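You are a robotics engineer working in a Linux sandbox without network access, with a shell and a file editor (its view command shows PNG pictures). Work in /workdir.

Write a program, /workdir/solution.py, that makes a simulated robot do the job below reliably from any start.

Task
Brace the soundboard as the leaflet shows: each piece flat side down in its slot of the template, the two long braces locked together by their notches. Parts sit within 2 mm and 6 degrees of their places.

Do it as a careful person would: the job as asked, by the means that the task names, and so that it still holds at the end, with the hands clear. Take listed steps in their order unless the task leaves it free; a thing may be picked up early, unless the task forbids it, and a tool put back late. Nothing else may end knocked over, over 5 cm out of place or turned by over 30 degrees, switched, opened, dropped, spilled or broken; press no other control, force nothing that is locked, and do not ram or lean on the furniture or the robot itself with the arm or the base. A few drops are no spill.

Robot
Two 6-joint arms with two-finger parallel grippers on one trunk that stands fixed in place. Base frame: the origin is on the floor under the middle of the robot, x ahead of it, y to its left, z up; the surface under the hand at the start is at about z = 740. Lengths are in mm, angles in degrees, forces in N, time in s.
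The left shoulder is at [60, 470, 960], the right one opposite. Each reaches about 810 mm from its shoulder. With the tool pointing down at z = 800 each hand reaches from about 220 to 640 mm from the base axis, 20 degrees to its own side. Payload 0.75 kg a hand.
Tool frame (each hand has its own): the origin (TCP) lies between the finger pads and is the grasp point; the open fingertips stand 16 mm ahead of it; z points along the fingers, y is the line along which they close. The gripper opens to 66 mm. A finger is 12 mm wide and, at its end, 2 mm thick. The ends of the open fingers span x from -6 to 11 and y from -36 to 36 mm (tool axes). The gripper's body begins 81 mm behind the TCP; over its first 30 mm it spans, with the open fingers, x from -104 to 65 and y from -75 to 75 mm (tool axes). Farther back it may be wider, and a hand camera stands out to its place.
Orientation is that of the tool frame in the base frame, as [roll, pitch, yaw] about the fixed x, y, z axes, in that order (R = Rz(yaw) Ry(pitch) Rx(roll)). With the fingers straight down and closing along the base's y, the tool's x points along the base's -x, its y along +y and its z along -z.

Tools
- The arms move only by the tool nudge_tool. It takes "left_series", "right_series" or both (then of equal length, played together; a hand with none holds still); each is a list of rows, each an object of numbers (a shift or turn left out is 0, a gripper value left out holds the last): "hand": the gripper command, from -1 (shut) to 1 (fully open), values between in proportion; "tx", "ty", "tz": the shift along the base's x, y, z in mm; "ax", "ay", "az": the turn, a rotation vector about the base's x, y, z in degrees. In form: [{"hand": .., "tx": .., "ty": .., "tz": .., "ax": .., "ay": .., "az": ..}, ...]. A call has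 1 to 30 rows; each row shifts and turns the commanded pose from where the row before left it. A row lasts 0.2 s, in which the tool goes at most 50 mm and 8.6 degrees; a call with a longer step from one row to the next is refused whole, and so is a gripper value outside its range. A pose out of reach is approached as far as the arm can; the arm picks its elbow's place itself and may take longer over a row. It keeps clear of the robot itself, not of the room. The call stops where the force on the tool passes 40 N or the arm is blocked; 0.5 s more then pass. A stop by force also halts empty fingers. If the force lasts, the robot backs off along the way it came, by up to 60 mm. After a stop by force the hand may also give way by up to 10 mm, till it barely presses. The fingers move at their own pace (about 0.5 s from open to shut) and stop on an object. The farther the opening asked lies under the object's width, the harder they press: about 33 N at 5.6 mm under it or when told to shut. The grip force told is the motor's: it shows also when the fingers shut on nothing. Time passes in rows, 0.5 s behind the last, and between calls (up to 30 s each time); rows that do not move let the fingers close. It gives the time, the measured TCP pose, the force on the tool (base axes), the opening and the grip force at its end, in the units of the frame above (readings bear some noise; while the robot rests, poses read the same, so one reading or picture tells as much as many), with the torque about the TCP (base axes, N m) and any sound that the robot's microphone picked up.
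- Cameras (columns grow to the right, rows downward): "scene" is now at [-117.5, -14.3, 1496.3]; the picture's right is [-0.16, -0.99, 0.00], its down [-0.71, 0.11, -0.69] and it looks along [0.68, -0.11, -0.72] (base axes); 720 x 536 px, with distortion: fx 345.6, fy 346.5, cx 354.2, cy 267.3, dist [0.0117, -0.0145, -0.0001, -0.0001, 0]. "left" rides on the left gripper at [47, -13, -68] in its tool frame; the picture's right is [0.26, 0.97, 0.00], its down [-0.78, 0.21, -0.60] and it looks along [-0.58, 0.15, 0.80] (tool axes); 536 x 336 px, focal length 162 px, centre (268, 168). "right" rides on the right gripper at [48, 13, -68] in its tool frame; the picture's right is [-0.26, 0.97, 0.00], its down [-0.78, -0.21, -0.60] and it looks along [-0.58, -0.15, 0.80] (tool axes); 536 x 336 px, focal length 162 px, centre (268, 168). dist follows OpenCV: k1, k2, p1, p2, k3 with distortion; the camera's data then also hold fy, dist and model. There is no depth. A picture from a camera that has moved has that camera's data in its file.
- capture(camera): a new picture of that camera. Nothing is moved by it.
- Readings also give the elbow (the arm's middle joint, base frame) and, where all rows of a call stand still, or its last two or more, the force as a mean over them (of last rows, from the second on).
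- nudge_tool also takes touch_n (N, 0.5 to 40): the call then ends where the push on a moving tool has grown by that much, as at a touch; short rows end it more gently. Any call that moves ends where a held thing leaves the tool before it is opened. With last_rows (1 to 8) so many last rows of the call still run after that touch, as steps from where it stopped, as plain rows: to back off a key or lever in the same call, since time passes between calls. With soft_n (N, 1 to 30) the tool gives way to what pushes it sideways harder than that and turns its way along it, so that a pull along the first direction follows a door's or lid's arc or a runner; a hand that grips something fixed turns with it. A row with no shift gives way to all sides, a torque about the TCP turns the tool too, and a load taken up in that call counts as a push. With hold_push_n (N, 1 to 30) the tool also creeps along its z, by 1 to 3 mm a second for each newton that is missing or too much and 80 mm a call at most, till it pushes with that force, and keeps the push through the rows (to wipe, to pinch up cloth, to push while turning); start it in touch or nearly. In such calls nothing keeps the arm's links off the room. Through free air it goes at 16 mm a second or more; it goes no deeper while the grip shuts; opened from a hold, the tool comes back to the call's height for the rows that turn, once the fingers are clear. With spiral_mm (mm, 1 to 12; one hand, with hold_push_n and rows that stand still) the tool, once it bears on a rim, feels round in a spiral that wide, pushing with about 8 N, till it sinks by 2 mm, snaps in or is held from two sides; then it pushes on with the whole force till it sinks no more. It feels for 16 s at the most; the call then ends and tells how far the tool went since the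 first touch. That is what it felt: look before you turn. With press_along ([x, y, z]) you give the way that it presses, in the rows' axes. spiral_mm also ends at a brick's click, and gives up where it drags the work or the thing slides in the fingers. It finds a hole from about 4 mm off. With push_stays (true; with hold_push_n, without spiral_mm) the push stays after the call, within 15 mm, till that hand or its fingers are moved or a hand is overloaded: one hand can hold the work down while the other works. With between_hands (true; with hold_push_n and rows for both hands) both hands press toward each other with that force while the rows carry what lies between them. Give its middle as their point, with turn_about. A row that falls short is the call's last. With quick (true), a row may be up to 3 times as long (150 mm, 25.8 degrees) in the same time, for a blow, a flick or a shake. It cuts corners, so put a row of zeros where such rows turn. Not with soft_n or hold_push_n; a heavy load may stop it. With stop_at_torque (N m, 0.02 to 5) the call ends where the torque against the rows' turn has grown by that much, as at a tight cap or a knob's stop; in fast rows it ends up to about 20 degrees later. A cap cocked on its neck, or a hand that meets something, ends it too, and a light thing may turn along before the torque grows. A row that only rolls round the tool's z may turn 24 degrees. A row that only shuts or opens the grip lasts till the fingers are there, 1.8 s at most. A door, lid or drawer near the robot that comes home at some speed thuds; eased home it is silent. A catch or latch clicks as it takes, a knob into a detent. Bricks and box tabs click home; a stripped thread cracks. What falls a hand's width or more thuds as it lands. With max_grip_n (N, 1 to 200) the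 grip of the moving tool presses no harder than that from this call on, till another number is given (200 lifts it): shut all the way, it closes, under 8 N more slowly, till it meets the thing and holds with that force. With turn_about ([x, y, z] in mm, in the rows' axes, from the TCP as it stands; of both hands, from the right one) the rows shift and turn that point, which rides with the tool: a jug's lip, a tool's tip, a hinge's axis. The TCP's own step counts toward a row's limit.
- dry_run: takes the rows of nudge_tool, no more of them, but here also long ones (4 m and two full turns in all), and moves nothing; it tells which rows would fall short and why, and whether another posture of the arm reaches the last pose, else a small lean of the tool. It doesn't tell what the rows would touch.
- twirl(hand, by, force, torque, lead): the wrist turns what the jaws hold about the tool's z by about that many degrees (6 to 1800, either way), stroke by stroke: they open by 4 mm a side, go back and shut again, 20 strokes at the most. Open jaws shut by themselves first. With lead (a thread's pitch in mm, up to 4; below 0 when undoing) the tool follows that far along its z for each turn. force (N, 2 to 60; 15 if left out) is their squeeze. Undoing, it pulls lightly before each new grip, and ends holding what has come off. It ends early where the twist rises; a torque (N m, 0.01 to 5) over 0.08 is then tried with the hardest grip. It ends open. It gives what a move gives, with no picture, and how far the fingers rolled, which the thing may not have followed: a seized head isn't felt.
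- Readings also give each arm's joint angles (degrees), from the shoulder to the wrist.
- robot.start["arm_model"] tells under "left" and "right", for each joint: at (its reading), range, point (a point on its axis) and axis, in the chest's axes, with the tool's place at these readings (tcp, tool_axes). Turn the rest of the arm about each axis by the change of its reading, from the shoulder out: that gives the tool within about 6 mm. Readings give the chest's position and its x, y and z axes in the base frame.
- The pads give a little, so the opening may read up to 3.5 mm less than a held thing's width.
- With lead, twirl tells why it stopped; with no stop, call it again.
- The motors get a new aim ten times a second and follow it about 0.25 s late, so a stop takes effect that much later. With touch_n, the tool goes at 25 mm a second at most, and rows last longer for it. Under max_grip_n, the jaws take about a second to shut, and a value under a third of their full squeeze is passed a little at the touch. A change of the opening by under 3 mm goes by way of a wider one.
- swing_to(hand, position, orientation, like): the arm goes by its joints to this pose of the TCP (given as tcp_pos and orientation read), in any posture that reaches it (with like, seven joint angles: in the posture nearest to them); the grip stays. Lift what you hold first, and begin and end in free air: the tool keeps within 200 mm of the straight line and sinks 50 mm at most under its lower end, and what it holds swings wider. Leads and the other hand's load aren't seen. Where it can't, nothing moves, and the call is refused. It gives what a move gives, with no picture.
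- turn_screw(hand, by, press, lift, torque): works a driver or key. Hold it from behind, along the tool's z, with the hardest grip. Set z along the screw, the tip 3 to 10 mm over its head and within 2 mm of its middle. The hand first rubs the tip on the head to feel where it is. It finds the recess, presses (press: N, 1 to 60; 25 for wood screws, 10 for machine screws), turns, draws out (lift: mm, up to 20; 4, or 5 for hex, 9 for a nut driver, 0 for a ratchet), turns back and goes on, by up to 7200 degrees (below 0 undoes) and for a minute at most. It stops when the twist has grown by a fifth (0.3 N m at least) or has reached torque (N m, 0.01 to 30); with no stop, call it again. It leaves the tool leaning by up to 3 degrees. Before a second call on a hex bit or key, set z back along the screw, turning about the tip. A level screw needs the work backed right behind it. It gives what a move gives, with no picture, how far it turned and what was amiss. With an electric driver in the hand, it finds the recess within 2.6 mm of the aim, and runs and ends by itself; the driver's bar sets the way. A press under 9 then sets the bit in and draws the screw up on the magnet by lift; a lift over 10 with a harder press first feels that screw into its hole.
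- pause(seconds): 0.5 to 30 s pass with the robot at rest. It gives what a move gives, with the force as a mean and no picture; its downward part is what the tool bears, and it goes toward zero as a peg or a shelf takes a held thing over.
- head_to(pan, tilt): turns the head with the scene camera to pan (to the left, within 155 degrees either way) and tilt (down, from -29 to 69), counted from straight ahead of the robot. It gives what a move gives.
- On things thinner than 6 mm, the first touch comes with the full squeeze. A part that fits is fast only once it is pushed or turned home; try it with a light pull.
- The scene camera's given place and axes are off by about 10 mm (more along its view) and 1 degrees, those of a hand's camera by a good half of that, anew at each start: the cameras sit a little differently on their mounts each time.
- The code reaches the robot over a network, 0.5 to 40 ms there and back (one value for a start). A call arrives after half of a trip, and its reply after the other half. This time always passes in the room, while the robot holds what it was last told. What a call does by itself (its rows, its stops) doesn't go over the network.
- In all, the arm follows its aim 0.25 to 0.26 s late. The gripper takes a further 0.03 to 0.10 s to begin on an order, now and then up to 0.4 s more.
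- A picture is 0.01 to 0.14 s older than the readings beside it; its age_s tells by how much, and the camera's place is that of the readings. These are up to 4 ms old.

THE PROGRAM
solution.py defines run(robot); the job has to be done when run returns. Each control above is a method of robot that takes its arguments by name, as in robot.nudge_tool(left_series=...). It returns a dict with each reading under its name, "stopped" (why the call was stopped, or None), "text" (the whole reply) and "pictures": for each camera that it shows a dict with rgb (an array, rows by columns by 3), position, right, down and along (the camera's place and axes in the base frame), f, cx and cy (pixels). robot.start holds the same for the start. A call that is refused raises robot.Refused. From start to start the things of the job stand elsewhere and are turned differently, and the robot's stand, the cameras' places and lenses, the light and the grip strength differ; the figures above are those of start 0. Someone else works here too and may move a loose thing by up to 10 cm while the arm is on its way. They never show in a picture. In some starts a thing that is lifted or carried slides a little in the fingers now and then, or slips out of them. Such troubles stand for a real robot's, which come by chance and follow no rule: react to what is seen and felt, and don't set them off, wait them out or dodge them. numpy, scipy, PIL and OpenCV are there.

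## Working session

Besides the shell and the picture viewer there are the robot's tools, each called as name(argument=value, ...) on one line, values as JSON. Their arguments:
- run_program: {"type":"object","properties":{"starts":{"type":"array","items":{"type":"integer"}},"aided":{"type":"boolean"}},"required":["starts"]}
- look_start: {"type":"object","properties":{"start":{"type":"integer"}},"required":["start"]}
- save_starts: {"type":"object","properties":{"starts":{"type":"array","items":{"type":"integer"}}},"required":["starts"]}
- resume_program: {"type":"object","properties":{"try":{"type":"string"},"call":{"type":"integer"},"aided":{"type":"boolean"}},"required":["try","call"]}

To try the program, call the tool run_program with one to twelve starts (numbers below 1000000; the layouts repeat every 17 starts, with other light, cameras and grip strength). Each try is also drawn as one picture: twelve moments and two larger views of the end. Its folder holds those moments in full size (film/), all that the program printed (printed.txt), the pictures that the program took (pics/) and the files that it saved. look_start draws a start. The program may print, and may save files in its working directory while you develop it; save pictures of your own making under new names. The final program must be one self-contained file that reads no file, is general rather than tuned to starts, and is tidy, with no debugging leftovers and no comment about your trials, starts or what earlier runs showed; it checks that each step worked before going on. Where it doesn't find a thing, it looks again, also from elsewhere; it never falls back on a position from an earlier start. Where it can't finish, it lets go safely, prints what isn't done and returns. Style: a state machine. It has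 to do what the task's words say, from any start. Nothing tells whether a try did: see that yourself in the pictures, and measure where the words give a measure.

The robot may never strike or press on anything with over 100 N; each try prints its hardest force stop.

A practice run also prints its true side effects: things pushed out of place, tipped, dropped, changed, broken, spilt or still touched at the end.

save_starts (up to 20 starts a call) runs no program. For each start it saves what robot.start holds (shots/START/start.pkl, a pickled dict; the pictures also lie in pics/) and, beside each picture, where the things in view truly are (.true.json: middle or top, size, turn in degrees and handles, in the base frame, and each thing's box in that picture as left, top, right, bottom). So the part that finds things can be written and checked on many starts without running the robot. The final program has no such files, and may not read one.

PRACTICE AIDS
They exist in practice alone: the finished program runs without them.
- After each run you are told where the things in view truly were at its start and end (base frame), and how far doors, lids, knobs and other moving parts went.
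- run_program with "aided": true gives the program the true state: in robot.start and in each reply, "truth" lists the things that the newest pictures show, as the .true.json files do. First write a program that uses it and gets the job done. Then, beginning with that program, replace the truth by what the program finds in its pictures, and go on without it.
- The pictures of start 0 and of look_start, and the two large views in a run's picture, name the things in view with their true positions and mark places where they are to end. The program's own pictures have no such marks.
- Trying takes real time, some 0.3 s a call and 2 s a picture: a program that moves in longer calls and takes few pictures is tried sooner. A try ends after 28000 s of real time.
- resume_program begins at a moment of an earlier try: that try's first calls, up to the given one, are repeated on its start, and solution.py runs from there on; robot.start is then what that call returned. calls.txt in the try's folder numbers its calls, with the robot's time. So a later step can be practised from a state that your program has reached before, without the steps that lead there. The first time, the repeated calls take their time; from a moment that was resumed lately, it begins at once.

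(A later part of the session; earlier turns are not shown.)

```bash
cd /workdir; cat src/b_kin.py src/i_rig.py
```

```text
# ----------------------------------------------------------------------------
# The arms' kinematics
# ----------------------------------------------------------------------------

SIDE = {"left": -1, "right": 1}
UPPER_ARM, ELBOW_OFFSET, FOREARM, HAND = 300.0, 60.0, 300.0, 200.0
JOINT_MIN = np.array([-175, -104, 2, -175, -105, -175.0])
JOINT_MAX = np.array([175, 70, 178, 175, 126, 175.0])
POINTING_DOWN = turn("y", 180)


def shoulder(side):
    return np.array([60.0, -470.0 * SIDE[side], 960.0])


def links(side, q):
    """The frames at the shoulder, the elbow, the wrist and the TCP."""
    sign = SIDE[side]
    upper = frame(None, shoulder(side)) @ turn("z", sign * q[0]) @ turn("y", q[1])
    elbow = upper @ shift(ELBOW_OFFSET, 0, UPPER_ARM) @ turn("y", q[2] - 90)
    wrist = elbow @ shift(FOREARM) @ turn("x", sign * q[3]) @ turn("y", q[4])
    return upper, elbow, wrist, wrist @ turn("x", sign * q[5]) @ shift(HAND) @ turn("y", 90)


def forward(side, q):
    return links(side, q)[3]


def joints_for(side, pose):
    """The joint angles that give this pose of the TCP, or None beyond the arm's length."""
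    sign = SIDE[side]
    wrist = pose[:3, 3] - HAND * pose[:3, 2] - shoulder(side)
    upper, bend = np.hypot(UPPER_ARM, ELBOW_OFFSET), np.arctan2(ELBOW_OFFSET, UPPER_ARM)
    cosine = (wrist @ wrist - upper ** 2 - FOREARM ** 2) / (2 * upper * FOREARM)
    if abs(cosine) >= 1:
        return None
    fold = np.arccos(cosine)
    lean = (np.arctan2(np.hypot(wrist[0], wrist[1]), wrist[2])
            - np.arctan2(FOREARM * np.sin(fold), upper + FOREARM * cosine))
    q = np.array([np.arctan2(wrist[1], wrist[0]), lean - bend, fold + bend]) / DEG
    rest = (turn("z", q[0]) @ turn("y", q[1] + q[2] - 90)).T[:3, :3] @ (pose @ turn("y", -90))[:3, :3]
    hand = np.array([np.arctan2(rest[1, 0], -rest[2, 0]), np.arccos(np.clip(rest[0, 0], -1, 1)),
                     np.arctan2(rest[0, 1], rest[0, 2])]) / DEG
    return np.r_[q, hand] * [sign, 1, 1, sign, 1, sign]


# ----------------------------------------------------------------------------
# The robot as a whole: looking, and finding a way through the air
# ----------------------------------------------------------------------------

TRAVEL_GAP = 20.0
HANDS_APART = 28.0
PARKED = {side: tool_pose((270, -455 * sign, 1030), 0) for side, sign in SIDE.items()}
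DRAWING_IN = np.array([0, -0.9, 1, 0, -0.1, 0])
# Stations over the template, as seen from a shoulder: bearing, radius, height, heading, pitch, lean
OVERVIEWS = ((-9, 500, 830, 0, 10, 0), (9, 500, 830, 0, 10, 0), (0, 600, 830, 0, 20, 0))
LESSONS = ((0, 560, 900, 0, 10, 0), (-12, 620, 860, 0, 25, 0), (10, 540, 840, -60, 0, -10),
           (-10, 540, 840, 60, 0, 10), (0, 660, 830, 0, 35, 0), (0, 470, 900, 0, 15, 15), (0, 570, 830, 140, 0, 0))


class Rig:
    def __init__(self, robot):
        self.robot, self.reading = robot, robot.start
        self.arms = [Arm(self, side) for side in SIDE]
        self.template = self.ground = self.scene = self.first_scene = None
        self.pieces = []

    def call(self, name, **arguments):
        """Use one of the robot's controls; what it says where it stopped early."""
        try:
            self.reading = getattr(self.robot, name)(**arguments)
        except self.robot.Refused as refusal:
            raise Trouble(f"{name} was refused: {refusal}")
        return self.reading["stopped"]

    def other(self, arm):
        return self.arms[arm is self.arms[0]]

    def nearest(self, point):
        return min(self.arms, key=lambda arm: norm(point - shoulder(arm.side)))

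    def standing(self, without=None):
        held = [arm.load for arm in self.arms]
        return [piece for piece in self.pieces if piece is not without and piece not in held]

    def long_brace(self, notch):
        return next((piece for piece in self.pieces if piece.shape.notch == notch), None)

    def neighbours(self, piece):
        return [other for other in self.standing(piece) if norm((other.pose - piece.pose)[:3, 3]) < 250]

    def relief(self, without=None):
        return Relief(self.ground, self.standing(without))

    # Looking

    def look_over_bench(self):
        """A picture of the whole bench with the arms out of the way; False where the template doesn't show."""
        for arm in self.arms:
            self.park(arm)
        picture = self.robot.capture(camera="scene")["pictures"]["scene"]
        if self.template:
            scene = View("scene", picture, self.scene.pose, self.scene.spread, self.gains)
        else:
            scene = View("scene", picture, given_pose(picture), None)
            self.template = Template.search(scene)
            if not self.template:
                return False
            self.gains = self.template.gains(scene)
            scene.balance(self.gains)
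            self.first_scene = scene
        scene.hidden = shadow(scene, self.arms[0].parts() + self.arms[1].parts())
        self.scene, self.ground = scene, Ground(self.template, scene, self.first_scene)
        return True

    def blind_spots(self, camera, arm, tool, opening):
        return shadow(camera, [apply(tool, part) for part in finger_parts(opening)] + self.other(arm).parts())

    def look(self, arm):
        """A view of a hand's camera, set right by the template where that shows."""
        picture = self.robot.capture(camera=arm.side)["pictures"][arm.side]
        view = View(arm.side, picture, arm.camera_at(arm.q), arm.camera_spread())
        view.q = arm.q
        view.hidden = self.blind_spots(view, arm, arm.tool_at(arm.q), arm.opening)
        view.covered = shadow(view, [apply(piece.pose, piece.shape.corners) for piece in self.standing()]
                              + [apply(each.pose @ each.hold, each.load.shape.corners) for each in self.arms if each.load])
        self.template.filled = [piece.slot for piece in self.pieces if piece.slot]
        if self.template.locate(view, 3 if len(arm.sightings) < 4 else 1):
            arm.learn(view)
        self.ground.carve(view)
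        return view

    def tour(self, arm, stations):
        """Views of the template from those stations that the arm can get to."""
        foot = shoulder(arm.side) * [1, 1, 0]
        toward = np.arctan2(*(self.template.pose[:3, 3] - foot)[1::-1]) / DEG
        views = []
        self.park(self.other(arm))
        for bearing, radius, height, heading, pitch, lean in stations:
            tip = foot + apply(turn("z", toward + bearing), [radius, 0, height])
            path = self.route(arm, tool_pose(tip, toward + heading * SIDE[arm.side], pitch, lean), self.relief(), 30)
            if path:
                arm.move(path)
                views.append(self.look(arm))
        return views

    def calibrate(self, arm):
        views = self.tour(arm, LESSONS)
        if len(arm.sightings) < 3:
            raise Trouble(f"the {arm.side} hand's camera doesn't find the template")
        arm.find_fingertips(views)

    def view_of(self, arm, piece, spread, suits=lambda camera: True, stations=()):
        """Look at a piece from the place that tells most about it, among those that suit and leave the other hand room
        at its stations; None if there is none."""
        shape, pose, others = piece.shape, piece.pose, self.neighbours(piece)
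        relief, points, other_arm, choices = self.relief(), arm.points(), self.other(arm).solid(stations), []
        middle, foot = apply(pose, shape.high * [0, 0, 0.6]), shoulder(arm.side)
        for heading in np.arctan2(*(middle - foot)[1::-1]) / DEG + np.arange(-120, 121, 24):
            for pitch, aside in ((0, 20), (15, 25), (30, 20), (32, 28)):
                for distance in np.array([0, 40, 90, 150]) + max(100, 0.45 * shape.length):
                    tool = tool_pose((0, 0, 0), heading, pitch)
                    sight = (tool @ turn("y", -aside))[:3, 2]
                    tool = shift(*middle - distance * sight - (tool @ arm.mount())[:3, 3]) @ tool
                    camera = Camera(self.robot.start["pictures"][arm.side], tool @ arm.mount())
                    if (arm.joints(tool, 2) is not None and relief.over(relief.near, apply(tool, points)).min() > 14
                            and other_arm.query(apply(tool, points))[0].min() > HANDS_APART):
                        camera.hidden = self.blind_spots(camera, arm, tool, arm.opening)
                        if suits(camera):
                            choices.append((shape.doubt(camera, pose, spread, others), tool))
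                        break
        for _, tool in sorted(choices, key=lambda choice: choice[0]):
            path = self.route(arm, tool, relief)
            if path:
                arm.move(path)
                return self.look(arm)
        return None

    # Moving

    def route(self, arm, pose, relief, least=-np.inf):
        """Joint readings that lead up, across and down to a pose; None where there is no way."""
        arm.correction = np.eye(4)
        start, goal, points, other_arm = arm.q, arm.joints(pose, -4), arm.points(), self.other(arm).solid()
        if goal is None or relief.over(relief.near, apply(pose, points)).min() < least:
            return None

        def apart(q):
            near = np.r_[apply(arm.tool_at(q), points[::4]), filled(arm_parts(arm.side, q)[0], (8, 3, 3))]
            return min(other_arm.query(near, distance_upper_bound=HANDS_APART)[0].min(), HANDS_APART)

        ways = []
        for drawn_in in (0, 10, 22, 36):
            across = detour(start, goal, drawn_in)
            lifts = [TRAVEL_GAP - relief.over(relief.near, apply(arm.tool_at(q), points)).min() for q in across]
            lifts = ndimage.uniform_filter1d(ndimage.maximum_filter1d(np.maximum(lifts, 0), 5), 5)
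            ways.append((lifts.max() + 2 * drawn_in, across, lifts))
        closest = min(apart(start) - 3, apart(goal) - 3, HANDS_APART - 4)
        for _, across, lifts in sorted(ways, key=first):
            path = ([arm.lifted(start, lifts[0] * part) for part in eased(int(lifts[0] / 9 + 1.9))]
                    + [arm.lifted(q, lift) for q, lift in zip(across, lifts)]
                    + [arm.lifted(goal, lifts[-1] * (1 - part)) for part in eased(int(lifts[-1] / 7 + 1.9))])
            if lifts.max() < 150 and all(q is not None and apart(q) > max(closest, 8) for q in path):
                return path
        return None

    def travel(self, arm, pose):
        path = self.route(arm, pose, self.relief())
        if not path:
            raise Trouble(f"the {arm.side} arm finds no way")
        arm.move(path)

    def park(self, arm):
        """Take an arm out of the way; where it finds no way, the other goes first, or it draws in."""
        if not self.ground:
            arm.swing(arm.joints(PARKED[arm.side]))
            return
        for mover in (arm, self.other(arm), arm):
            if norm((arm.pose - PARKED[arm.side])[:3, 3]) < 50:
                return
            path = None if mover.load and mover is not arm else self.route(mover, PARKED[mover.side], self.relief())
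            if path:
                mover.move(path)
        if not path:
            arm.move([arm.q + part * 15 * DRAWING_IN for part in eased(8)])
            self.travel(arm, PARKED[arm.side])


def detour(start, goal, drawn_in):
    """Joint readings from start to goal; the arm draws in by so many degrees before it goes across."""
    corners = [start, *(q + drawn_in * min(1, max(0, 130 - q[2]) / 50) * DRAWING_IN for q in (start, goal)), goal]
    lengths = np.r_[0, np.cumsum(abs(np.diff(corners, axis=0)).max(1) + 1e-6)]
    along = np.r_[0, eased(int(lengths[-1] / 4) + 3)] * lengths[-1]
    path = np.array([np.interp(along, lengths, joint) for joint in np.transpose(corners)]).T
    return np.vstack([start, ndimage.uniform_filter1d(path, 3, axis=0)[1:-1], goal])
```

```bash
cd /workdir; cat src/j_plan.py src/h_bench.py
```

```text
# ----------------------------------------------------------------------------
# Choosing a hand and a grip. What one grip can't carry to its slot is set down
# on the way, where either hand can take it again.
# ----------------------------------------------------------------------------

TAKING_GAP, NARROW_GAP, LEAVING_GAP, FALLING_GAP = 13.0, 8.0, 5.0, 16.0
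DIP, THIN_DIP = 3.0, 12.0
RELAY_COST = 3.0
MEETING_HEIGHT = 860.0
PITCHES = (-24, -12, 0, 10, 20, 28, 35, 41, 46, 50)
# Where the arm can't reach with a small piece upright, it lets it go leaning, and the piece falls back by itself
LAST_LEANS = (0, 13.5, 17, 20, 23, 26, 29, 32)

# The tool's pose in the piece's frame before the fingers shut, their opening, their lean against the piece, their force
Approach = namedtuple("Approach", "tool opening lean force")
# Where a move ends, the piece's pose there, and the lean that it is let go with
End = Enum("End", "SLOT STOP OTHER_HAND")
Move = namedtuple("Move", "grip approach end goal lean")
# A spot on a piece's top, and the tool's pose with its shut fingertips there, both in the piece's frame
Touch = namedtuple("Touch", "spot tool")


class Grip:
    """How a hand holds a piece, by its sides or by its ends: the tool's pose in the piece's frame.
    A low grip reaches down to the piece's foot; only a thin piece can be put in its slot from one."""

    def __init__(self, arm, shape, along, heading, pitch, low=False):
        self.arm, self.shape, self.along, self.heading, self.pitch = arm, shape, along, heading, pitch
        self.by_ends, self.low, self.last_lean = heading % 180 > 0, low or shape.thin, 0
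        self.span, self.finishes = shape.length if self.by_ends else shape.width, not low
        self.may_skew = shape.small and not self.by_ends and (low or pitch < 30)
        self.tip = np.array([along, 3 * np.sin(heading * DEG), (1.2 if self.low else 5.5) + 5 * abs(np.sin(pitch * DEG))])
        self.pose = tool_pose(self.tip, heading, pitch)
        handy = 0.5 * shape.length if shape.thin or low else 0.2 * shape.length - 3.5
        self.cost = ((pitch - 8) / 28) ** 2 + (along / handy) ** 2 + low + self.by_ends

    def leans(self, roll):
        """The leans against a piece with this roll that the fingers may come with."""
        if self.shape.thin and abs(roll) > 25:
            return -0.45 * roll, -0.6 * roll
        if self.low:
            return (0, -0.5 * roll, -roll) if self.shape.fallen and not self.by_ends else (0,)
        return 0, -10, 10, -18, 18, -25, 25, -31, 31

    def approach(self, skew, lean, gap):
        """A piece may be taken askew: the closing fingers bring it into line."""
        deeper = shift(z=-self.shape.thin * self.span / 2 * abs(np.tan(lean * DEG)))
        tool = deeper @ shift(*self.tip) @ turn("z", skew) @ turn("x", lean) @ shift(*-self.tip) @ self.pose
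        opening = round((self.span + 17 * abs(np.sin(skew * DEG))) / np.cos(skew * DEG) + gap)
        return Approach(tool, opening, lean, GENTLY if self.shape.small and (lean or self.low) else FIRMLY)


class EdgeGrip(Grip):
    """A thin piece that leans steeply is held by its faces at the upper edge, and later left to fall flat."""

    def __init__(self, arm, shape, along, heading, pitch, side):
        super().__init__(arm, shape, along, heading, pitch, True)
        self.span, self.last_lean = shape.height, 55 * side
        self.tip = np.array([along, side * (shape.width / 2 - 7), shape.height / 2])
        self.pose = shift(*self.tip) @ turn("x", -90 * side) @ tool_pose((0, 0, 0), heading, pitch)

    def leans(self, roll):
        return np.sign(roll) * np.array([0, 10, 18])


class TurningGrip(Grip):
    """A fallen piece is held by its ends, with the fingers pointing toward its flat side, to be turned upright."""

    def __init__(self, arm, shape, heading, pitch):
        super().__init__(arm, shape, 0, heading, pitch, True)
        self.tip[1], self.finishes, self.cost = 2 - shape.width / 2, True, 0
        self.pose = tool_pose(self.tip, heading, pitch)


class PassingGrip(Grip):
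    """A long fallen piece is held by its top and its flat side, for the other hand to take it by its sides."""

    def __init__(self, arm, shape, along, heading, pitch):
        super().__init__(arm, shape, along, heading, pitch, True)
        self.finishes = True


def grips_for(arm, shape, roll):
    if shape.on_side and not shape.small:
        alongs = (48, 66, 85) if shape.upright.notch else (shape.upright.profile[2, 0] - 7) * np.array([-1, 1])
        return [PassingGrip(arm, shape, *way) for way in product(shape.way * np.array(alongs), (0, 180), PITCHES)]
    if shape.on_side:
        return ([Grip(arm, shape, *way, True) for way in product((-4, 4), (0, 180), PITCHES)]
                + [TurningGrip(arm, shape, 180 + 90 * sign, sign * pitch) for sign in (1, -1) for pitch in (28, 32, 36, 41)])
    alongs = ((-40, -20, 0) if shape.notch else (-8, 0, 8) if shape.small
              else (-30, -20, -10, 0, 10, 20, 30) if shape.thin else (-24, -12, 0, 12, 24))
    grips = [Grip(arm, shape, *way) for way in product(alongs, (0, 180), PITCHES)]
    if shape.small:
        grips += [Grip(arm, shape, *way, True) for way in product((-16, -8, 0, 8, 16), (0, 180), PITCHES[5:])]
        grips += [Grip(arm, shape, 0, *way, True) for way in product((90, 270), PITCHES[4:])]
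    if shape.thin and abs(roll) > 36:
        grips += [EdgeGrip(arm, shape, *way, np.sign(roll)) for way in product(alongs, (0, 180), PITCHES[:6])]
    return grips


def roll_of(pose):
    return np.arcsin(pose[2, 1]) / DEG


def low_corner(shape, lean, pitch):
    return np.array([np.sign(pitch) * shape.length / 2, -np.sign(lean) * shape.width / 2, 0])


def tipped(shape, lean=0.0, pitch=0.0):
    """A piece tipped onto the edge or the corner that the two turns bring down."""
    corner = low_corner(shape, lean, pitch)
    return shift(*corner) @ turn("x", lean) @ turn("y", pitch) @ shift(*-corner)


def misfit(shape, pose, goal):
    """How far a piece's lower corners are off their places along and across, their heights, lowest first, and its roll."""
    corners, local = shape.corners[::2], inverse(goal) @ pose
    miss = apply(local, corners) - corners
    return *abs(miss[:, :2]).max(0), np.sort(miss[:, 2]), abs(roll_of(local))


def dips(shape, tool, last_lean):
    """The leans and pitches that bring one corner of a held piece down first."""
    lean = 8.0 if shape.notch == "down" else np.arctan((2.0 if shape.thin else 1.3) / (shape.width - 1.6)) / DEG
    leans = [np.sign(last_lean) * max(lean, abs(last_lean))] if last_lean else [lean, -lean]
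    if shape.thin:
        levers = [(end, shape.length / 2 - end * apply(tool, FINGERTIP)[0]) for end in (1, -1)]
        pitches = [end * np.arcsin(THIN_DIP / lever) / DEG for end, lever in levers if lever > 0.33 * shape.length]
    else:
        pitches = [0] if shape.notch == "down" else np.array([DIP, -DIP]) / shape.length / DEG
    return [(lean, pitch) for lean in leans for pitch in pitches]


class Planner:
    """Finds the cheapest next move of a piece toward a slot; shunned are grips that have failed."""

    def __init__(self, rig, piece, slot, shunned=()):
        self.rig, self.piece = rig, piece
        self.shape = shape = piece.shape
        self.relief = rig.relief(piece)
        self.grips = [grip for arm in rig.arms for grip in grips_for(arm, shape, roll_of(piece.pose))]
        for grip, failed in product(self.grips, shunned):
            if failed.arm is grip.arm and abs(failed.along - grip.along) < 11:
                grip.cost += 1 + (failed.pitch == grip.pitch)
        self.goals = [rig.template.slot(slot) @ turn("z", yaw) for yaw in ((0,) if shape.notch else (0, 180))]
        self.end, ending = ((End.OTHER_HAND, self.holding_out) if shape.on_side and not shape.small
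                            else (End.STOP, self.tipping_over) if shape.fallen else (End.SLOT, self.inserting))
        self.ends = {grip: ending(grip) if grip.finishes else (np.inf, None, 0) for grip in self.grips}

    def awkwardness(self, arm, tool, opening, slack=0.5):
        """The cost of a pose of the tool; the fingertips may be planned into what is known by the slack."""
        room, relief = arm.solve(tool)[1], self.relief
        if room < 1:
            return np.inf
        fingers, wider = (apply(tool, finger_points(opening + more)) for more in (0, 6))
        over_body = relief.over(relief.near, apply(tool, body_points(arm.side))).min()
        if relief.over(relief.known, fingers).min() < -slack or over_body < 5:
            return np.inf
        crowded = (relief.over(relief.likely, fingers) < -0.5).sum() + 0.5 * (relief.over(relief.likely, wider) < -0.5).sum()
        return 6 / room + 8 / over_body + (0.08 if self.shape.thin else 0.02) * crowded

    def taking(self, grip, pose, square=False):
        """The least cost of taking the piece at a pose, and the approach for it."""
        shape, roll = self.shape, roll_of(pose)
        slotted = FLOOR_Z - 1.5 < pose[2, 3] < FLOOR_Z + SLOT_DEPTH - 0.5 or abs(roll) > 8
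        skews = (0, -15, 15, -30, 30, -45, 45) if grip.may_skew and not (square or slotted) else (0,)
        leans = (0,) if square else grip.leans(roll)
        best = np.inf, None
        slants = {lean: abs(lean) / 10 if shape.thin else np.hypot(lean, lean + roll * (not grip.by_ends)) / 14 for lean in leans}
        for cost, skew, lean, gap in sorted(((abs(skew) / 25 + slants[lean]) ** 2 + extra, skew, lean, gap) for skew in skews
                                            for lean in leans for gap, extra in ((TAKING_GAP, 0), (NARROW_GAP, 2))):
            if cost < best[0]:
                approach = grip.approach(skew, lean, gap)
                slack = (shape.height - 2.2 if shape.thin else 0.5 + 0.1 * abs(roll)) + 0.15 * abs(lean)
                cost += self.awkwardness(grip.arm, pose @ approach.tool, approach.opening, slack)
                best = min(best, (cost, approach), key=first)
        return best

    def inserting(self, grip):
        """The least cost of putting the piece in its slot, the goal, and the lean that it takes."""
        shape, best = self.shape, (np.inf, None, 0)
        for lean in np.outer(LAST_LEANS, (1, -1)).flat if shape.small else (0,):
            for goal in self.goals:
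                for way in dips(shape, grip.pose, 0) if shape.thin else [(lean, 0)]:
                    cost = (max(abs(lean) - 9, 0) / 6) ** 2 + (way[1] / 20) ** 2
                    if cost < best[0]:
                        cost += self.awkwardness(grip.arm, goal @ tipped(shape, *way) @ grip.pose, grip.span + LEAVING_GAP)
                        best = min(best, (cost, goal, lean), key=first)
        return best

    def tipping_over(self, grip):
        """The least cost of tipping a fallen piece onto its next face, its pose before that, and the lean."""
        goals = [place @ inverse(self.shape.standing_at) for place in self.resting_places]
        return min([(np.inf, None, 0)] + [
            (((90 - abs(lean)) / 20) ** 2 + self.awkwardness(grip.arm, goal @ tipped(self.shape, lean) @ grip.pose, grip.span + LEAVING_GAP),
             goal, lean) for goal in goals for lean in self.shape.tipping_leans], key=first)

    def holding_out(self, grip):
        """The least cost of holding a fallen piece out between the arms, half turned, its pose there, and no lean."""
        goals = [flat_pose(x, 0, MEETING_HEIGHT, 90 - 90 * SIDE[grip.arm.side]) @ turn("x", 45) for x in (400, 350, 450)]
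        return min(((self.awkwardness(grip.arm, goal @ grip.pose, grip.span), goal, 0) for goal in goals), key=first)

    @cached_property
    def resting_places(self):
        """Poses on the bench before the board, or on the template, where the piece would lie flat."""
        shape, ground, places = self.shape, self.rig.ground, []
        for x, y, yaw in product(range(-200, 121, 40), (-190, -120, -90, -60), range(0, shape.yaws, 45)):
            pose = self.rig.template.pose @ flat_pose(x, y, 0, yaw)
            cells = ground.cells(apply(pose, shape.bulk * (1 + 5 / shape.high)))
            heights = self.relief.likely[cells] - SLOT_DEPTH * ground.slots[cells]
            top = heights.max()
            if (top in (BENCH_Z, FLOOR_Z + SLOT_DEPTH) and ground.bench[cells].all()
                    and (heights == top).mean() > (0.75 if shape.thin else 0.99)):
                places.append(raised(pose, top - FLOOR_Z))
        return places

    def stops(self, takes):
        """The moves to a resting place with one of these (cost, grip, approach), and their costs as far as the slot."""
        onward = [grip for grip in self.grips if self.ends[grip][0] < np.inf]
        for place in self.resting_places:
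            rest = min((grip.cost + self.ends[grip][0] + self.taking(grip, place, True)[0] for grip in onward), default=np.inf)
            for (cost, grip, approach), yaw in product(takes if rest < np.inf else [], range(0, 360, self.shape.yaws)):
                goal = place @ turn("z", yaw)
                tool = goal @ tipped(self.shape, grip.last_lean) @ grip.pose
                cost += RELAY_COST + rest + self.awkwardness(grip.arm, tool, grip.span + LEAVING_GAP)
                yield cost, Move(grip, approach, End.STOP, goal, grip.last_lean)

    def takes(self):
        """The ways to take the piece where it lies: cost, grip and approach."""
        ways = [(grip, *self.taking(grip, self.piece.pose)) for grip in self.grips]
        return [(cost + grip.cost, grip, approach) for grip, cost, approach in ways if cost < np.inf]

    def takes_from(self, giver):
        """The ways to take the piece out of this hand."""
        hand, ways = cKDTree(apply(giver.pose, hand_points(giver.side, giver.opening + TAKING_GAP))), []
        for grip in self.grips:
            approach = grip.approach(0, 0, TAKING_GAP + 4)
            tool = self.piece.pose @ approach.tool
            cost = np.inf if grip.arm is giver else grip.cost + self.awkwardness(grip.arm, tool, approach.opening)
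            apart = cost < np.inf and hand.query(apply(tool, hand_points(grip.arm.side, approach.opening)))[0].min()
            if apart > 16:
                ways.append((cost + 80 / apart, grip, approach))
        return ways

    def best(self, giver=None):
        """The cost and the move, or None for it."""
        takes, moves = self.takes_from(giver) if giver else self.takes(), [(np.inf, None)]
        moves += [(cost + self.ends[grip][0], Move(grip, approach, self.end, *self.ends[grip][1:]))
                  for cost, grip, approach in takes if not (self.shape.thin and approach.lean)]
        if min(map(first, moves)) > RELAY_COST + min(map(first, takes), default=np.inf):
            moves += self.stops(takes)
        return min(moves, key=first)

    def touching(self):
        """For a piece that is nearly in its slot: its goal, a hand and a touch to press it home with; else None."""
        shape, pose, ways = self.shape, self.piece.pose, [(np.inf, None)]
        goal = min(self.goals, key=lambda goal: misfit(shape, pose, goal)[0])
        along, across, heights, roll = misfit(shape, pose, goal)
        if shape.fallen or along > 6 or across > 4.5 or heights[0] > (1.5 if shape.thin else 4) or roll > 29:
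            return None
        x = 0.2 * shape.length * np.clip(pose[2, 0] * shape.length / 2, -1, 1)
        if shape.notch:
            x = NOTCH_AT if shape.notch == "down" else x * (abs(x - NOTCH_AT) > 14)
        spot = np.array([x, 0, shape.top(x)])
        for arm in self.rig.arms:
            bearing = np.arctan2(*(apply(pose, spot) - shoulder(arm.side))[1::-1]) / DEG
            for pitch in (10, 18, 26, 34, 42):
                tool = tool_pose(apply(pose, spot), bearing, pitch) @ shift(-TIP_HALF_WIDTH)
                cost = (pitch / 20) ** 2 + self.awkwardness(arm, tool, 0)
                ways.append((cost, (goal, arm, Touch(spot, inverse(pose) @ tool))))
        return min(ways, key=first)[1]

    def aside(self, move=None):
        """The move that sets the piece down, from the grip of the move that is under way if there is one; or None."""
        takes = [(0, move.grip, move.approach)] if move else self.takes()
        return min([(np.inf, None), *self.stops(takes)], key=first)[1]

    def steadying(self, arm, stations):
        """A grip near an end of the piece, and the approach, clear of the other hand at these poses; or None."""
        other, ways = self.rig.other(arm).solid(stations), [(np.inf, None)]
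        for way in product((-135, -120, -105, 105, 120, 135), (0, 180), range(-32, 44, 3)):
            grip = Grip(arm, self.shape, *way, True)
            approach = grip.approach(0, 0, TAKING_GAP)
            tool = self.piece.pose @ approach.tool
            cost = grip.cost + self.awkwardness(arm, tool, approach.opening, SLOT_DEPTH)
            if cost < np.inf:
                apart = other.query(np.vstack([apply(raised(tool, height), arm.points()) for height in (0, 30)]))[0].min()
                if apart > HANDS_APART - 4:
                    ways.append((cost + 80 / apart + 20 / self.shape.top(grip.along), (grip, approach)))
        return min(ways, key=first)[1]


# ----------------------------------------------------------------------------
# The bench: what stands on it, and how high
# ----------------------------------------------------------------------------

REST_HEIGHT = 14.0
TALL = 1200.0
LEAFLET_SLOPE = 1.8


class Ground:
    """A map of heights about the template. What no view shows as bare bench counts as a low thing."""

    CELL = 2.0

    def __init__(self, template, scene, first_scene):
        x, y = template.pose[:2, 3]
        self.area = (x - 400, x + 440, y - 800, y + 800)
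        self.xs, self.ys = lattice(self.area, self.CELL)
        local = apply(inverse(template.pose), self.points(0))
        self.bare = self.within(local, (-550, 550, -150, 150), 0) & (abs(local[..., 0]) > 290)
        self.bare, seen = self.shows_bench(scene)
        self.board = self.within(local, BOARD_BOX, 1)
        wide = ndimage.binary_opening(self.bare, iterations=4)
        near, left, right = self.xs[wide].min(), self.ys[wide].max(), self.ys[wide].min()
        self.bench = (self.xs > near) & (self.ys < left) & (self.ys > right)
        self.fixed = np.where(self.board, BOARD_Z, BENCH_Z)
        self.fixed[self.painted(apply(template.pose, outline(90)[0]))] = FLOOR_Z + SLOT_DEPTH
        self.slots = np.any([self.painted(apply(template.slot(name), np.array(
            [[-1, -1, 0], [1, -1, 0], [1, 1, 0], [-1, 1, 0]]) * [length / 2, width / 2, 0]))
            for name, (*_, length, width) in SLOTS.items()], 0)
        self.slots |= np.hypot(local[..., 0] - SOUND_HOLE[0], local[..., 1]) < SOUND_HOLE[1] + 2
        self.floor = self.fixed - SLOT_DEPTH * self.slots
        pixels = scene.project(self.points(self.fixed))
        change = np.log(blurred(scene.raw, 0.8) + 20) - np.log(blurred(first_scene.raw, 0.8) + 20)
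        change = abs(sample(change - np.median(change, (0, 1)), pixels)).max(-1)
        self.changed = self.board & (change > 0.1) & scene.sees(pixels)
        things = self.bench & seen & ~self.bare & ~self.within(local, BOARD_BOX, 12)
        bulky = ndimage.binary_dilation(ndimage.binary_opening(things, np.ones((21, 21))), iterations=2) & things
        labels = ndimage.label(bulky)[0]
        self.upright = bulky & np.isin(labels, labels[-30:])
        for label in np.unique(labels[self.upright]):
            self.fixed = np.maximum(self.fixed, self.leaning(labels == label, scene.eye))
        self.fixed[self.ys < right - 25] = TALL
        self.fixed[self.ys > left + 60] = BENCH_Z + 120

    def leaning(self, hidden, eye):
        """The heights of a thing that hides these cells from the eye and leans back from its foot, as the leaflet does."""
        columns = np.flatnonzero(hidden.any(0))
        middle = columns[len(columns) // 5:len(columns) - len(columns) // 5]
        slant, foot = np.polyfit(self.ys[0, middle], self.xs[hidden.argmax(0)[middle], 0], 1)
        behind, aside = self.xs - slant * self.ys - foot, self.ys + slant * self.xs
        nearer = behind / (self.xs - eye[0] + (eye[2] - BENCH_Z) / LEAFLET_SLOPE)
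        ends = (aside - nearer * (aside - eye[1] - slant * eye[0]))[hidden & (behind < 25)]
        over = (behind > -4) & (aside > ends.min()) & (aside < ends.max())
        return np.where(over, np.minimum(BENCH_Z + 20 + LEAFLET_SLOPE * behind, TALL), BENCH_Z)

    def points(self, z):
        return np.dstack([self.xs, self.ys, 0 * self.xs + z])

    @staticmethod
    def within(points, area, margin):
        x, y = points[..., 0], points[..., 1]
        return (x > area[0] - margin) & (x < area[1] + margin) & (y > area[2] - margin) & (y < area[3] + margin)

    def shows_bench(self, view):
        """Which cells have the colour of those that are taken for bare, and which cells show at all."""
        pixels = view.project(self.points(BENCH_Z + 1))
        seen, rgb = view.sees(pixels), sample(blurred(view.raw, 0.8), pixels)
        warmth = (rgb[..., 0] + 1) / (rgb[..., 1] + 1)
        known = warmth[seen & self.bare]
        return seen & (warmth < (1.16 * np.percentile(known, 30) if len(known) > 200 else 0)), seen

    def carve(self, view):
        self.bare |= self.shows_bench(view)[0] & (np.hypot(self.xs - view.eye[0], self.ys - view.eye[1]) < 250)

    def cells(self, points):
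        cells = np.round((points[..., :2] - [self.area[0], self.area[2]]) / self.CELL).astype(int)
        return tuple(np.clip(cells[..., axis], 0, self.xs.shape[axis] - 1) for axis in (0, 1))

    def painted(self, corners):
        mask = np.zeros(self.xs.shape, np.uint8)
        cv2.fillPoly(mask, [np.int32(np.stack(self.cells(corners)[::-1], -1))], 1)
        return mask > 0

    def cluttered(self):
        return self.bench & ~self.bare & ~self.board & ~ndimage.binary_dilation(self.upright, iterations=3)

    def about(self, point, radius):
        """Places round a point, at the height of what is under it."""
        places = self.points(self.fixed[self.cells(point)])[::2, ::2].reshape(-1, 3)
        return places[np.linalg.norm(places[:, :2] - point[:2], axis=1) < radius]

    def places(self):
        """Where the middle of a loose piece may be."""
        cluttered, changed = (ndimage.binary_dilation(cells, iterations=2) for cells in (self.cluttered(), self.changed))
        return self.points(self.fixed)[(cluttered & ~self.board | changed) & self.bench & (self.fixed < BENCH_Z + 20)]


class Relief:
    """The heights of what is known, and of what may be there, with these pieces standing about."""

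    def __init__(self, ground, pieces):
        self.ground, self.known = ground, ground.fixed.copy()
        for piece in pieces:
            points = apply(piece.pose, piece.shape.skin)
            np.maximum.at(self.known, ground.cells(points), points[:, 2])
        self.likely = np.maximum(self.known, BENCH_Z + REST_HEIGHT * ground.cluttered())
        self.near = ndimage.maximum_filter(self.likely, 11)

    def over(self, heights, points):
        """How far each point is above these heights."""
        return points[:, 2] - heights[self.ground.cells(points)]


def stances(shape):
    """How a piece may lie, the likeliest ways first: flat, on or across other things, or awry in a slot."""
    if shape.thin:
        return ([shift(z=z) for z in (0, REST_HEIGHT, 6)]
                + [shift(z=10) @ turn("y", rise / shape.length / DEG) for rise in (-20, 20)]
                + [shift(z=abs(roll) * shape.width / 128) @ turn("x", roll) for roll in (-45, -22, 22, 45)])
    rolls = (25, 38, 50) if shape.postures[1:] else (0, -20, 20, 40) if shape.fallen else (0, -22, 22, -45, 45)
    slotted = [shift(z=-1.0 * bool(roll)) @ turn("x", roll) for roll in rolls]
    if shape.postures[1:]:
        return slotted
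    rises = ((6, 0), (6, -12), (6, 12)) if shape.small else product((5, 12), (0, -12, 12, -25, 25))
    return slotted + [shift(z=z) @ turn("y", rise / shape.length / DEG) for z, rise in rises]


def survey(scene, kinds, places):
    """The pieces of these kinds that show in the scene. Long ones go first, and leave their places to no other."""
    found = []
    for kind in sorted(set(kinds), key=lambda kind: (kind == "bridge plate", -SHAPES[kind].length, kind)):
        shape, wanted = SHAPES[kind], kinds.count(kind)
        for pose, merit in candidates(shape, [scene], places, stances(shape)[:1 + shape.thin], wanted + 2) if len(places) else []:
            if wanted and merit > 0.45 and (abs(apply(inverse(pose), places)[:, :2]) < 4).all(1).any():
                found.append(Piece(kind, pose))
                places = beside(found[-1], places)
                wanted -= 1
    return found


def beside(piece, places):
    return places[(abs(apply(inverse(piece.pose), places)[:, :2]) > piece.shape.high[:2] + 7).any(1)]


def heaps(places):
    """The places in clusters of a hand's size at most, the largest first."""
    places = places[(np.round(places[:, :2] / Ground.CELL) % 2 == 0).all(1)]
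    while len(places):
        tree = cKDTree(places)
        crowds = tree.query_ball_point(places, 20, return_length=True)
        if crowds.max() < 15:
            return
        middle = places[np.argmax(crowds * tree.query_ball_point(places, 80, return_length=True))]
        near = np.linalg.norm(places - middle, axis=1) < 110
        yield places[near]
        places = places[~near]
```

```bash
cd /workdir; cat src/k_skill.py
```

```text
# ----------------------------------------------------------------------------
# Finding out exactly how a piece lies
# ----------------------------------------------------------------------------

LYING = spread_of(4, 4, 0.7, 1, 0.3, 4)
ANYHOW = spread_of(4, 4, 4, 8, 5, 5)
IN_HAND = spread_of(3, 0.4, 1.5, 0.8, 3, 0.5)
IN_SLOT = spread_of(2, 2, 2, 5, 2, 2)


class Lost(Trouble):
    """A piece isn't where it was thought to be."""

    def __init__(self, piece):
        super().__init__(f"the {piece.kind} isn't where it should be")


def measure(rig, piece, views, expected, spread):
    """The piece's pose by these views, searched for about the expected one."""
    shape, others = piece.shape, rig.neighbours(piece)
    fit = Fit(shape, views, expected, expected, spread, others)
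    for seed in range(2):
        if fit.share > 0.85:
            break
        start = settle(shape, views, expected, spread * (1 + 2 * seed), seed=seed)[0]
        fit = max(fit, Fit(shape, views, start, expected, spread, others), key=lambda each: each.worth)
    return fit


def sure(fit, piece):
    if fit.share < 0.55:
        raise Lost(piece)
    return fit


def another_view(rig, piece, spread, views):
    """These views and, where there is a place for it, one more from elsewhere."""
    arm = rig.nearest(piece.pose[:3, 3])
    rig.park(rig.other(arm))
    view = rig.view_of(arm, piece, spread, lambda camera: all(norm(camera.eye - other.eye) > 70 for other in views))
    return views + [view] if view else views


def credible(fit, relief):
    """Whether much of the outline shows in two views, round something of wood that stands out from all that is known."""
    shape, hits, ground = fit.shape, sorted(map(len, fit.hits)), relief.ground
    core = apply(fit.pose, shape.bulk.reshape(-1, 2, 3).mean(1) * [1, 0.4, 1])
    heights = np.where(relief.known > ground.fixed, relief.known, ground.floor)
    return (fit.worth > 0.72 and hits[-2:][0] > 0.35 * len(shape.plain.points)
            and shape.merit(fit.views, fit.pose[None])[0] > 0.3 and np.percentile(relief.over(heights, core), 35) > -0.8)


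def hunt(rig, piece, places):
    """Look closely for a piece over these places, however it may lie; whether it is there."""
    views, fits, relief, before = [], [], rig.relief(piece), (piece.shape, piece.pose)
    for _ in range(3):
        views = another_view(rig, piece, ANYHOW, views)
    for piece.shape in looks(piece.kind) if views else ():
        found = candidates(piece.shape, views + [rig.scene], places, stances(piece.shape), 4)
        fits += [measure(rig, piece, views, pose, ANYHOW) for pose, merit in found if merit > 0.15]
    for rank, fit in enumerate(sorted(fits, key=lambda fit: -fit.worth)):
        piece.shape, piece.pose = fit.shape, fit.pose
        if not rank and fit.worth > 0.8 and not credible(fit, relief):
            views = another_view(rig, piece, fit.spread, views)
            fit = measure(rig, piece, views, fit.pose, ANYHOW)
        if credible(fit, relief):
            piece.pose, piece.views, piece.tumbled = fit.pose, views, False
            return True
    piece.shape, piece.pose = before
    return False


def from_the_side(piece, camera):
    x, y, z = apply(inverse(piece.pose), camera.eye)
    return abs(y) > max(0.6 * z, 1.2 * abs(x))


def examine(rig, piece):
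    """Look closely at a piece, and find which way a long brace lies; whether it lies about as was thought."""
    arm, notch = rig.nearest(piece.pose[:3, 3]), piece.shape.notch
    rig.park(rig.other(arm))
    view = rig.view_of(arm, piece, LYING, lambda camera: not notch or from_the_side(piece, camera))
    if not view:
        return False
    fits = [measure(rig, piece, [view], piece.pose @ turn("z", yaw), LYING) for yaw in ((0, 180) if notch else (0,))]
    fit = max(fits, key=lambda each: each.worth)
    if fit.share > 0.82:
        piece.pose, piece.views = fit.pose, [view]
    return fit.share > 0.82


def tell_apart(rig, piece):
    """See whether this long brace has its notch on top or below; the other one is of the other kind."""
    def shows_notch(camera):
        return from_the_side(piece, camera) and camera.sees(notch_pixels(camera, piece.pose)).all()

    view = next(filter(shows_notch, piece.views), None) or rig.view_of(rig.nearest(piece.pose[:3, 3]), piece, LYING, shows_notch)
    if not view:
        raise Trouble("the notch can't be looked at")
    view = sure(measure(rig, piece, [view], piece.pose, spread_of(*[0.01] * 6)), piece).views[0]
    above, below = notch_contrasts(view, piece.pose)
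    for other in rig.pieces:
        if other.shape.notch:
            other.kind = "notched long brace" if (above > below) == (other is piece) else "lapped long brace"
            other.shape, other.told_apart = SHAPES[other.kind], True


def inspect(rig, arm, second_view=lambda spread: None):
    """Measure how the piece lies in the hand, by the hand's own camera and a second view."""
    piece, own = arm.load, rig.look(arm)
    arm.adopt(own)
    expected = piece.pose = arm.pose @ arm.hold
    fit = measure(rig, piece, [own], expected, IN_HAND)
    view = second_view(fit.spread)
    if view:
        fit = measure(rig, piece, [own, view], expected, IN_HAND)
    arm.adopt(sure(fit, piece).views[0])
    piece.pose, arm.hold = fit.pose, inverse(arm.pose) @ fit.pose


def overturned(rig, piece, fit):
    """Whether the views of a poor fit are better explained by the piece lying flat side up."""
    return fit.share < 0.85 and any(Fit(shape, fit.views, fit.pose, fit.pose, IN_SLOT, rig.neighbours(piece)).worth > fit.worth + 0.1
                                    for shape in FALLEN[piece.kind][2:])


def seated(rig, piece, goal, views, most_roll):
    """Whether a piece lies flat on the floor of its slot; more views are taken till that is clear."""
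    for more in (2, 1, 0):
        fit = measure(rig, piece, views, goal, IN_SLOT)
        along, across, heights, roll = misfit(piece.shape, fit.pose, goal)
        debug_check(piece, fit, goal, max(along, across), heights)
        clear = fit.share > 0.55 and (piece.shape.blur(fit.spread) < 0.75 or not more)
        if clear and max(along, across) < 1.8 and heights[-1] < 1.4 and roll < most_roll:
            if overturned(rig, piece, fit):
                raise Lost(piece)
            piece.pose = goal
            return True
        if more:
            views = another_view(rig, piece, fit.spread if fit.share > 0.55 else IN_SLOT, views)
    piece.pose, piece.views = sure(fit, piece).pose, views
    return False


# ----------------------------------------------------------------------------
# Handling a piece
# ----------------------------------------------------------------------------

def backed(tool, distance):
    """The tool that far back from its place, as near to straight up as the lean of its fingers allows."""
    return shift(*distance * unit(-DOWN - tool[2, 1] * tool[:3, 1])) @ tool


def come_over(rig, piece, arm, tool, opening=FULLY_OPEN):
    """Bring a hand over its place on a piece, and measure the piece again with that hand's own camera."""
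    rig.park(rig.other(arm))
    if opening < arm.opening - 3:
        arm.set_fingers(opening)
    rig.travel(arm, raised(piece.pose @ tool, 30))
    spread = ANYHOW if piece.views[1:] else LYING
    fit = sure(measure(rig, piece, piece.views + [rig.look(arm)], piece.pose, spread), piece)
    if len(fit.hits[-1]) < 0.5 * fit.shown[-1]:
        raise Lost(piece)
    arm.adopt(fit.views[-1])
    piece.pose, piece.views = fit.pose, []


def close_on(rig, piece, grip, approach, higher=0.0):
    """Lower the fingers from over a piece, and shut them on it; again, where the hand sinks while they shut."""
    arm, tool, relief = grip.arm, raised(piece.pose @ approach.tool, higher), rig.relief(piece)
    sunk = max(-relief.over(relief.known, apply(tool, finger_points(approach.opening))).min(), 0)
    arm.span = grip.span
    for _ in range(3):
        arm.set_fingers(approach.opening)
        arm.glide(backed(tool, 16), within=1.5)
        arm.glide(raised(tool, sunk), pace=4, within=0.9 if grip.low else 1.3, tries=3)
        if sunk:
            arm.press([(tool, NO_FORCE, 3), (tool, 1.5 * DOWN, 2)])
        debug("grasp", rig, arm, tool)
        if not -2.3 < arm.astray(tool)[2] - sunk < (1.6 if grip.low else 3):
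            raise Trouble(f"the fingers don't get to their place on the {piece.kind}")
        arm.set_fingers(0, approach.force)
        debug("shut", rig, arm, tool)
        if not arm.grips():
            raise Trouble(f"the fingers missed the {piece.kind}")
        if grip.low or arm.astray(tool)[2] > -1.9:
            break
    seen = offset(approach.tool, inverse(piece.pose) @ arm.pose)
    arm.hold = inverse(grip.pose @ twist(seen * [1, 0, 1, 0, 1, 0]))


def take(rig, piece, move):
    """Pick a piece up; the more it is to lean in its slot, the higher the fingers hold it, to stay off the template."""
    grip, arm = move.grip, move.grip.arm
    come_over(rig, piece, arm, move.approach.tool, move.approach.opening if grip.by_ends else FULLY_OPEN)
    close_on(rig, piece, grip, move.approach, 0 if grip.low else abs(move.lean) / 27)
    arm.load, piece.shape = piece, piece.shape.plain
    arm.rise(15)
    if move.approach.force < FIRMLY:
        arm.set_fingers(0)


def hand_over(rig, move, slot):
    """Hold a fallen piece out for the other hand, which takes it by its sides; gives that hand's move."""
    giver, taker, piece = move.grip.arm, rig.other(move.grip.arm), move.grip.arm.load
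    rig.park(taker)
    rig.travel(giver, move.goal @ inverse(giver.hold))
    inspect(rig, giver)
    upright = Piece(piece.kind, piece.pose @ inverse(piece.shape.as_upright))
    move = Planner(rig, upright, slot).best(giver)[1]
    if not move:
        raise Trouble(f"the {taker.side} hand can't take the {piece.kind} over")
    rig.travel(taker, backed(upright.pose @ move.approach.tool, 45))
    taker.adopt(rig.look(taker))
    try:
        close_on(rig, upright, move.grip, move.approach)
        taker.load, giver.load, piece.shape = piece, None, upright.shape
    finally:
        empty = giver if taker.load else taker
        empty.set_fingers(piece.shape.height + 2 * TAKING_GAP)
        empty.glide(empty.pose @ shift(z=-45), pace=4)
        empty.set_fingers(FULLY_OPEN)
    return move


def steady(rig, piece, arm, stations):
    """Hold a piece upright in its slot while the other hand works at these poses; whether there was room for that."""
    way = Planner(rig, piece, piece.slot).steadying(arm, stations)
    path = way and rig.route(arm, raised(piece.pose @ way[1].tool, 30), rig.relief())
    if path:
        arm.move(path)
        arm.adopt(rig.look(arm))
        close_on(rig, piece, *way)
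    return bool(path)


def withdraw(arm, lean=0):
    """Take the hand off a piece; fingers that lean go out along themselves first."""
    if lean:
        arm.glide(arm.pose @ shift(z=-12), pace=2)
    arm.rise(22)
    arm.set_fingers(FULLY_OPEN)


def let_go(arm, pose=None, gap=LEAVING_GAP):
    """Open the fingers on a piece that will come to rest at this pose."""
    arm.set_fingers(arm.span + gap)
    if arm.load:
        debug("opened", arm.rig, arm, pose)
        arm.load.pose, arm.load = pose, None


def set_down(rig, move):
    arm, piece = move.grip.arm, move.grip.arm.load
    tool = move.goal @ tipped(piece.shape, move.lean) @ inverse(arm.hold)
    rig.park(rig.other(arm))
    rig.travel(arm, raised(tool, 14))
    arm.adopt(rig.look(arm))
    arm.glide(raised(tool, 6), pace=3, within=1.5)
    arm.press([(tool, NO_FORCE, 7), (tool, 2.5 * DOWN, 4)])
    debug("down", rig, arm, move.goal)
    arm.ease()
    let_go(arm, move.goal)
    if piece.shape.fallen and move.lean:
        piece.pose, piece.shape, piece.tumbled = move.goal @ piece.shape.standing_at, SHAPES[piece.kind], True
    withdraw(arm, move.lean)


def press_home(rig, piece, goal, arm, touch):
    """Bear on a piece that is nearly in its slot with the shut fingertips, and draw it the rest of the way."""
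    come_over(rig, piece, arm, touch.tool)
    tool = piece.pose @ touch.tool
    step = (apply(goal, touch.spot) - apply(piece.pose, touch.spot)) * [1, 1, 0]
    if misfit(piece.shape, piece.pose, goal)[3] > 10:
        step = 0.65 * (step @ goal[:3, 1]) * goal[:3, 1]
    arm.set_fingers(0)
    arm.glide(raised(tool, 5), pace=4, within=1)
    arm.press([(tool, NO_FORCE, 6), (tool, 2.5 * DOWN, 3)])
    debug("touch", rig, arm, tool)
    force = 2.5 * DOWN
    if norm(step) > 0.6:
        force = arm.slide(tool, arm.astray(tool) * [1, 1, 0] + step + 0.8 * unit(step), unit(step), force)
    arm.press([(arm.pushing[0], force + 4.5 * DOWN, 4)])
    debug("drawn", rig, arm, tool)
    arm.ease()
    withdraw(arm)


class Insertion:
    """Dips a corner of a piece into its slot, slides it into the slot's corner, and lays the piece flat."""

    def __init__(self, rig, move, attempt):
        self.rig, self.arm, self.goal, self.last_lean = rig, move.grip.arm, move.goal, move.lean
        self.shape, self.attempt, self.steadied = self.arm.load.shape, attempt, False
        relief = rig.relief()
        rooms = {way: self.room(way, relief) for way in dips(self.shape, inverse(self.arm.hold), move.lean)}
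        ways = [way for way in rooms if rooms[way] > 2] or [way for way in rooms if rooms[way] > -3]
        if not ways:
            raise Trouble(f"the {self.arm.load.kind} can't be put in from this grip")
        pointing = 0 if self.shape.thin else (self.goal @ inverse(self.arm.hold))[:3, 2] @ self.goal[:3, 0]
        ways.sort(key=lambda way: -min(rooms[way], 25) - 40 * pointing * np.sign(way[1]))
        if self.shape.notch == "down":
            ways = [max(ways, key=lambda way: norm(self.tool(*way)[:3, 3] - shoulder(rig.other(self.arm).side)))]
        self.lean, self.pitch = ways[attempt % len(ways)]
        self.along, self.across = np.copysign(1, self.pitch) * self.goal[:3, 0], -np.sign(self.lean) * self.goal[:3, 1]
        self.stations = [self.tool(lean, self.pitch, height=height) for lean in (self.lean, move.lean) for height in (0, 23)]
        self.arm.goal = self.goal  # debug

    def room(self, way, relief):
        """The room that this way of dipping leaves the joints; less where the fingers come close to other pieces."""
        low, high = self.tool(*way, (1, 1), 1), self.tool(*way, (2, 2), 13)
        close = relief.over(relief.known, apply(low, finger_points(self.arm.opening + 3))).min() < -0.5
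        return min(self.arm.solve(low)[1], self.arm.solve(high)[1], 1 if close else np.inf)

    def tool(self, lean, pitch, inward=(0, 0), height=0.0):
        """The tool's pose with the piece tipped, and that far from touching the slot's end and its side."""
        end, side = inward + SLOT_DEPTH * np.tan(np.abs([pitch, lean]) * DEG) - SLOT_PLAY
        at = shift(-np.sign(pitch) * end, np.sign(lean) * side, height)
        return self.goal @ at @ tipped(self.shape, lean, pitch) @ inverse(self.arm.hold)

    def hover(self, inward, rim):
        """Bring the piece over the rim, and measure it there."""
        rig, arm = self.rig, self.arm
        rig.park(rig.other(arm))
        rig.travel(arm, self.tool(self.lean, self.pitch, inward, rim + 7))
        inspect(rig, arm, lambda spread: rig.view_of(rig.other(arm), arm.load, spread, stations=self.stations))

    def land(self, inward, rim, floor, weights):
        """Lower the piece with the least weight that gets it down, and slide it to the side.
        Gives the pose and the force that hold it there."""
        arm = self.arm
        arm.glide(self.tool(self.lean, self.pitch, inward, rim + 3), pace=3, within=0.8)
        debug("hover", self.rig, arm, self.goal)
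        if self.shape.thin:
            arm.contact = apply(arm.hold, low_corner(self.shape, self.lean, self.pitch))
        down, step = self.tool(self.lean, self.pitch, inward, floor), inward[1] * self.across
        stations = [(down, NO_FORCE, int(rim - floor) + 5)]
        for weight in weights:
            arm.press(stations + [(down, weight * DOWN, 3)])
            debug("landed", self.rig, arm, self.goal)
            stations = []
            if arm.astray(down)[2] < 0.5:
                break
        return arm.slid(down, step), arm.slide(down, step + 0.2 * self.across, self.across, weight * DOWN)

    def lay_thin(self):
        """Lead one end into the slot's end. The piece then turns flat between the fingers as they come down."""
        self.hover((3.5, 2.2), SLOT_DEPTH)
        arm, force = self.arm, self.land((3.5, 2.2), SLOT_DEPTH, 0.3, (0.5, 1.2, 2))[1]
        level = self.tool(0, self.pitch, (3.5, 0))
        arm.press([(level, force + 1.5 * self.across, 6)])
        force = arm.slide(level, 3.7 * self.along, self.along, force)
        if not arm.grips():
            raise Trouble(f"the {arm.load.kind} has turned over in the fingers")
        arm.contact = FINGERTIP
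        tool = self.tool(0, self.pitch, (THIN_DIP * np.tan(abs(self.pitch) * DEG / 2), 0))
        tool = raised(tool, FLOOR_Z + SLOT_DEPTH - apply(tool, finger_points(arm.opening))[:, 2].min())
        force = force * [1, 1, 0] + 4 * DOWN + 2 * self.along
        arm.press([(tool, force, 9), (tool, force + 2 * DOWN, 3)])
        debug("flat", self.rig, arm, tool @ arm.hold)

    def into_corner(self):
        self.hover((3, 1.8), SLOT_DEPTH)
        arm, (beside_wall, force) = self.arm, self.land((3, 1.8), SLOT_DEPTH, 0.3, [3])
        force = arm.slide(beside_wall, 3.2 * self.along, self.along, force)
        flat = self.tool(self.last_lean and self.lean, 0)
        if self.last_lean:
            arm.press([(flat, force + 2 * DOWN, 8), (flat, 4 * DOWN + (force @ self.across + 1) * self.across, 3)])
        else:
            arm.press([(flat, force + 2 * DOWN + self.along + 1.5 * self.across, 8), (flat, 6 * DOWN, 3)])
        debug("flat", self.rig, arm, self.goal)
        if not self.is_in():
            raise Trouble(f"the {arm.load.kind} didn't go in")

    def over_notch(self):
        """Lead the lapped brace into the other's notch, feel along till its own takes, and work it down."""
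        rig, arm = self.rig, self.arm
        self.hover((0, 1.2), 2 * NOTCH_DEPTH)
        self.steadied = self.attempt < 3 and steady(rig, rig.long_brace("up"), rig.other(arm), self.stations)
        beside_wall, force = self.land((0, 1.2), 2 * NOTCH_DEPTH, 2, [2])

        def sunk():
            return arm.astray(beside_wall)[2] < 2.7

        for along in (0, 1.2, -1.2, 2.4, -2.4, 0):
            if not sunk():
                way = np.sign(along - arm.astray(beside_wall) @ self.along) * self.along
                arm.slide(beside_wall, along * self.along, way, force, sunk)
        if not sunk():
            raise Trouble("the notches don't meet")
        flat = self.tool(0, 0)
        ways = (-0.6 * self.across, self.along, 0.6 * self.across, -self.along)
        arm.press([(flat, 5 * DOWN + 1.5 * self.across, 8)]
                  + [(arm.slid(flat, way), 4 * DOWN + (5 if self.steadied else 3) * way, 4) for way in ways] + [(flat, 6 * DOWN, 3)])
        debug("flat", rig, arm, self.goal)

    def is_in(self):
        """Whether the low edge is seen inside the slot, so that the piece may be let go."""
        rig, arm = self.rig, self.arm
        inspect(rig, arm, lambda spread: rig.look(rig.other(arm)))
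        debug("seen", rig, arm, self.goal)
        along, across, heights, _ = misfit(self.shape, arm.load.pose, self.goal)
        if self.last_lean:
            return heights[0] < 1.6 and heights[1] < 2.3 and along < 3 and across < 1.2 + abs(self.last_lean) / 25
        return heights[-1] < 2 and across < 1.8 and along < 3.5

    def run(self):
        arm = self.arm
        if self.shape.thin:
            self.lay_thin()
        elif self.shape.notch == "down":
            self.over_notch()
        else:
            self.into_corner()
        arm.ease()
        let_go(arm, self.goal, FALLING_GAP if self.last_lean else LEAVING_GAP)
        withdraw(arm, self.last_lean)
        if self.steadied:
            let_go(self.rig.other(arm))
            withdraw(self.rig.other(arm))
```

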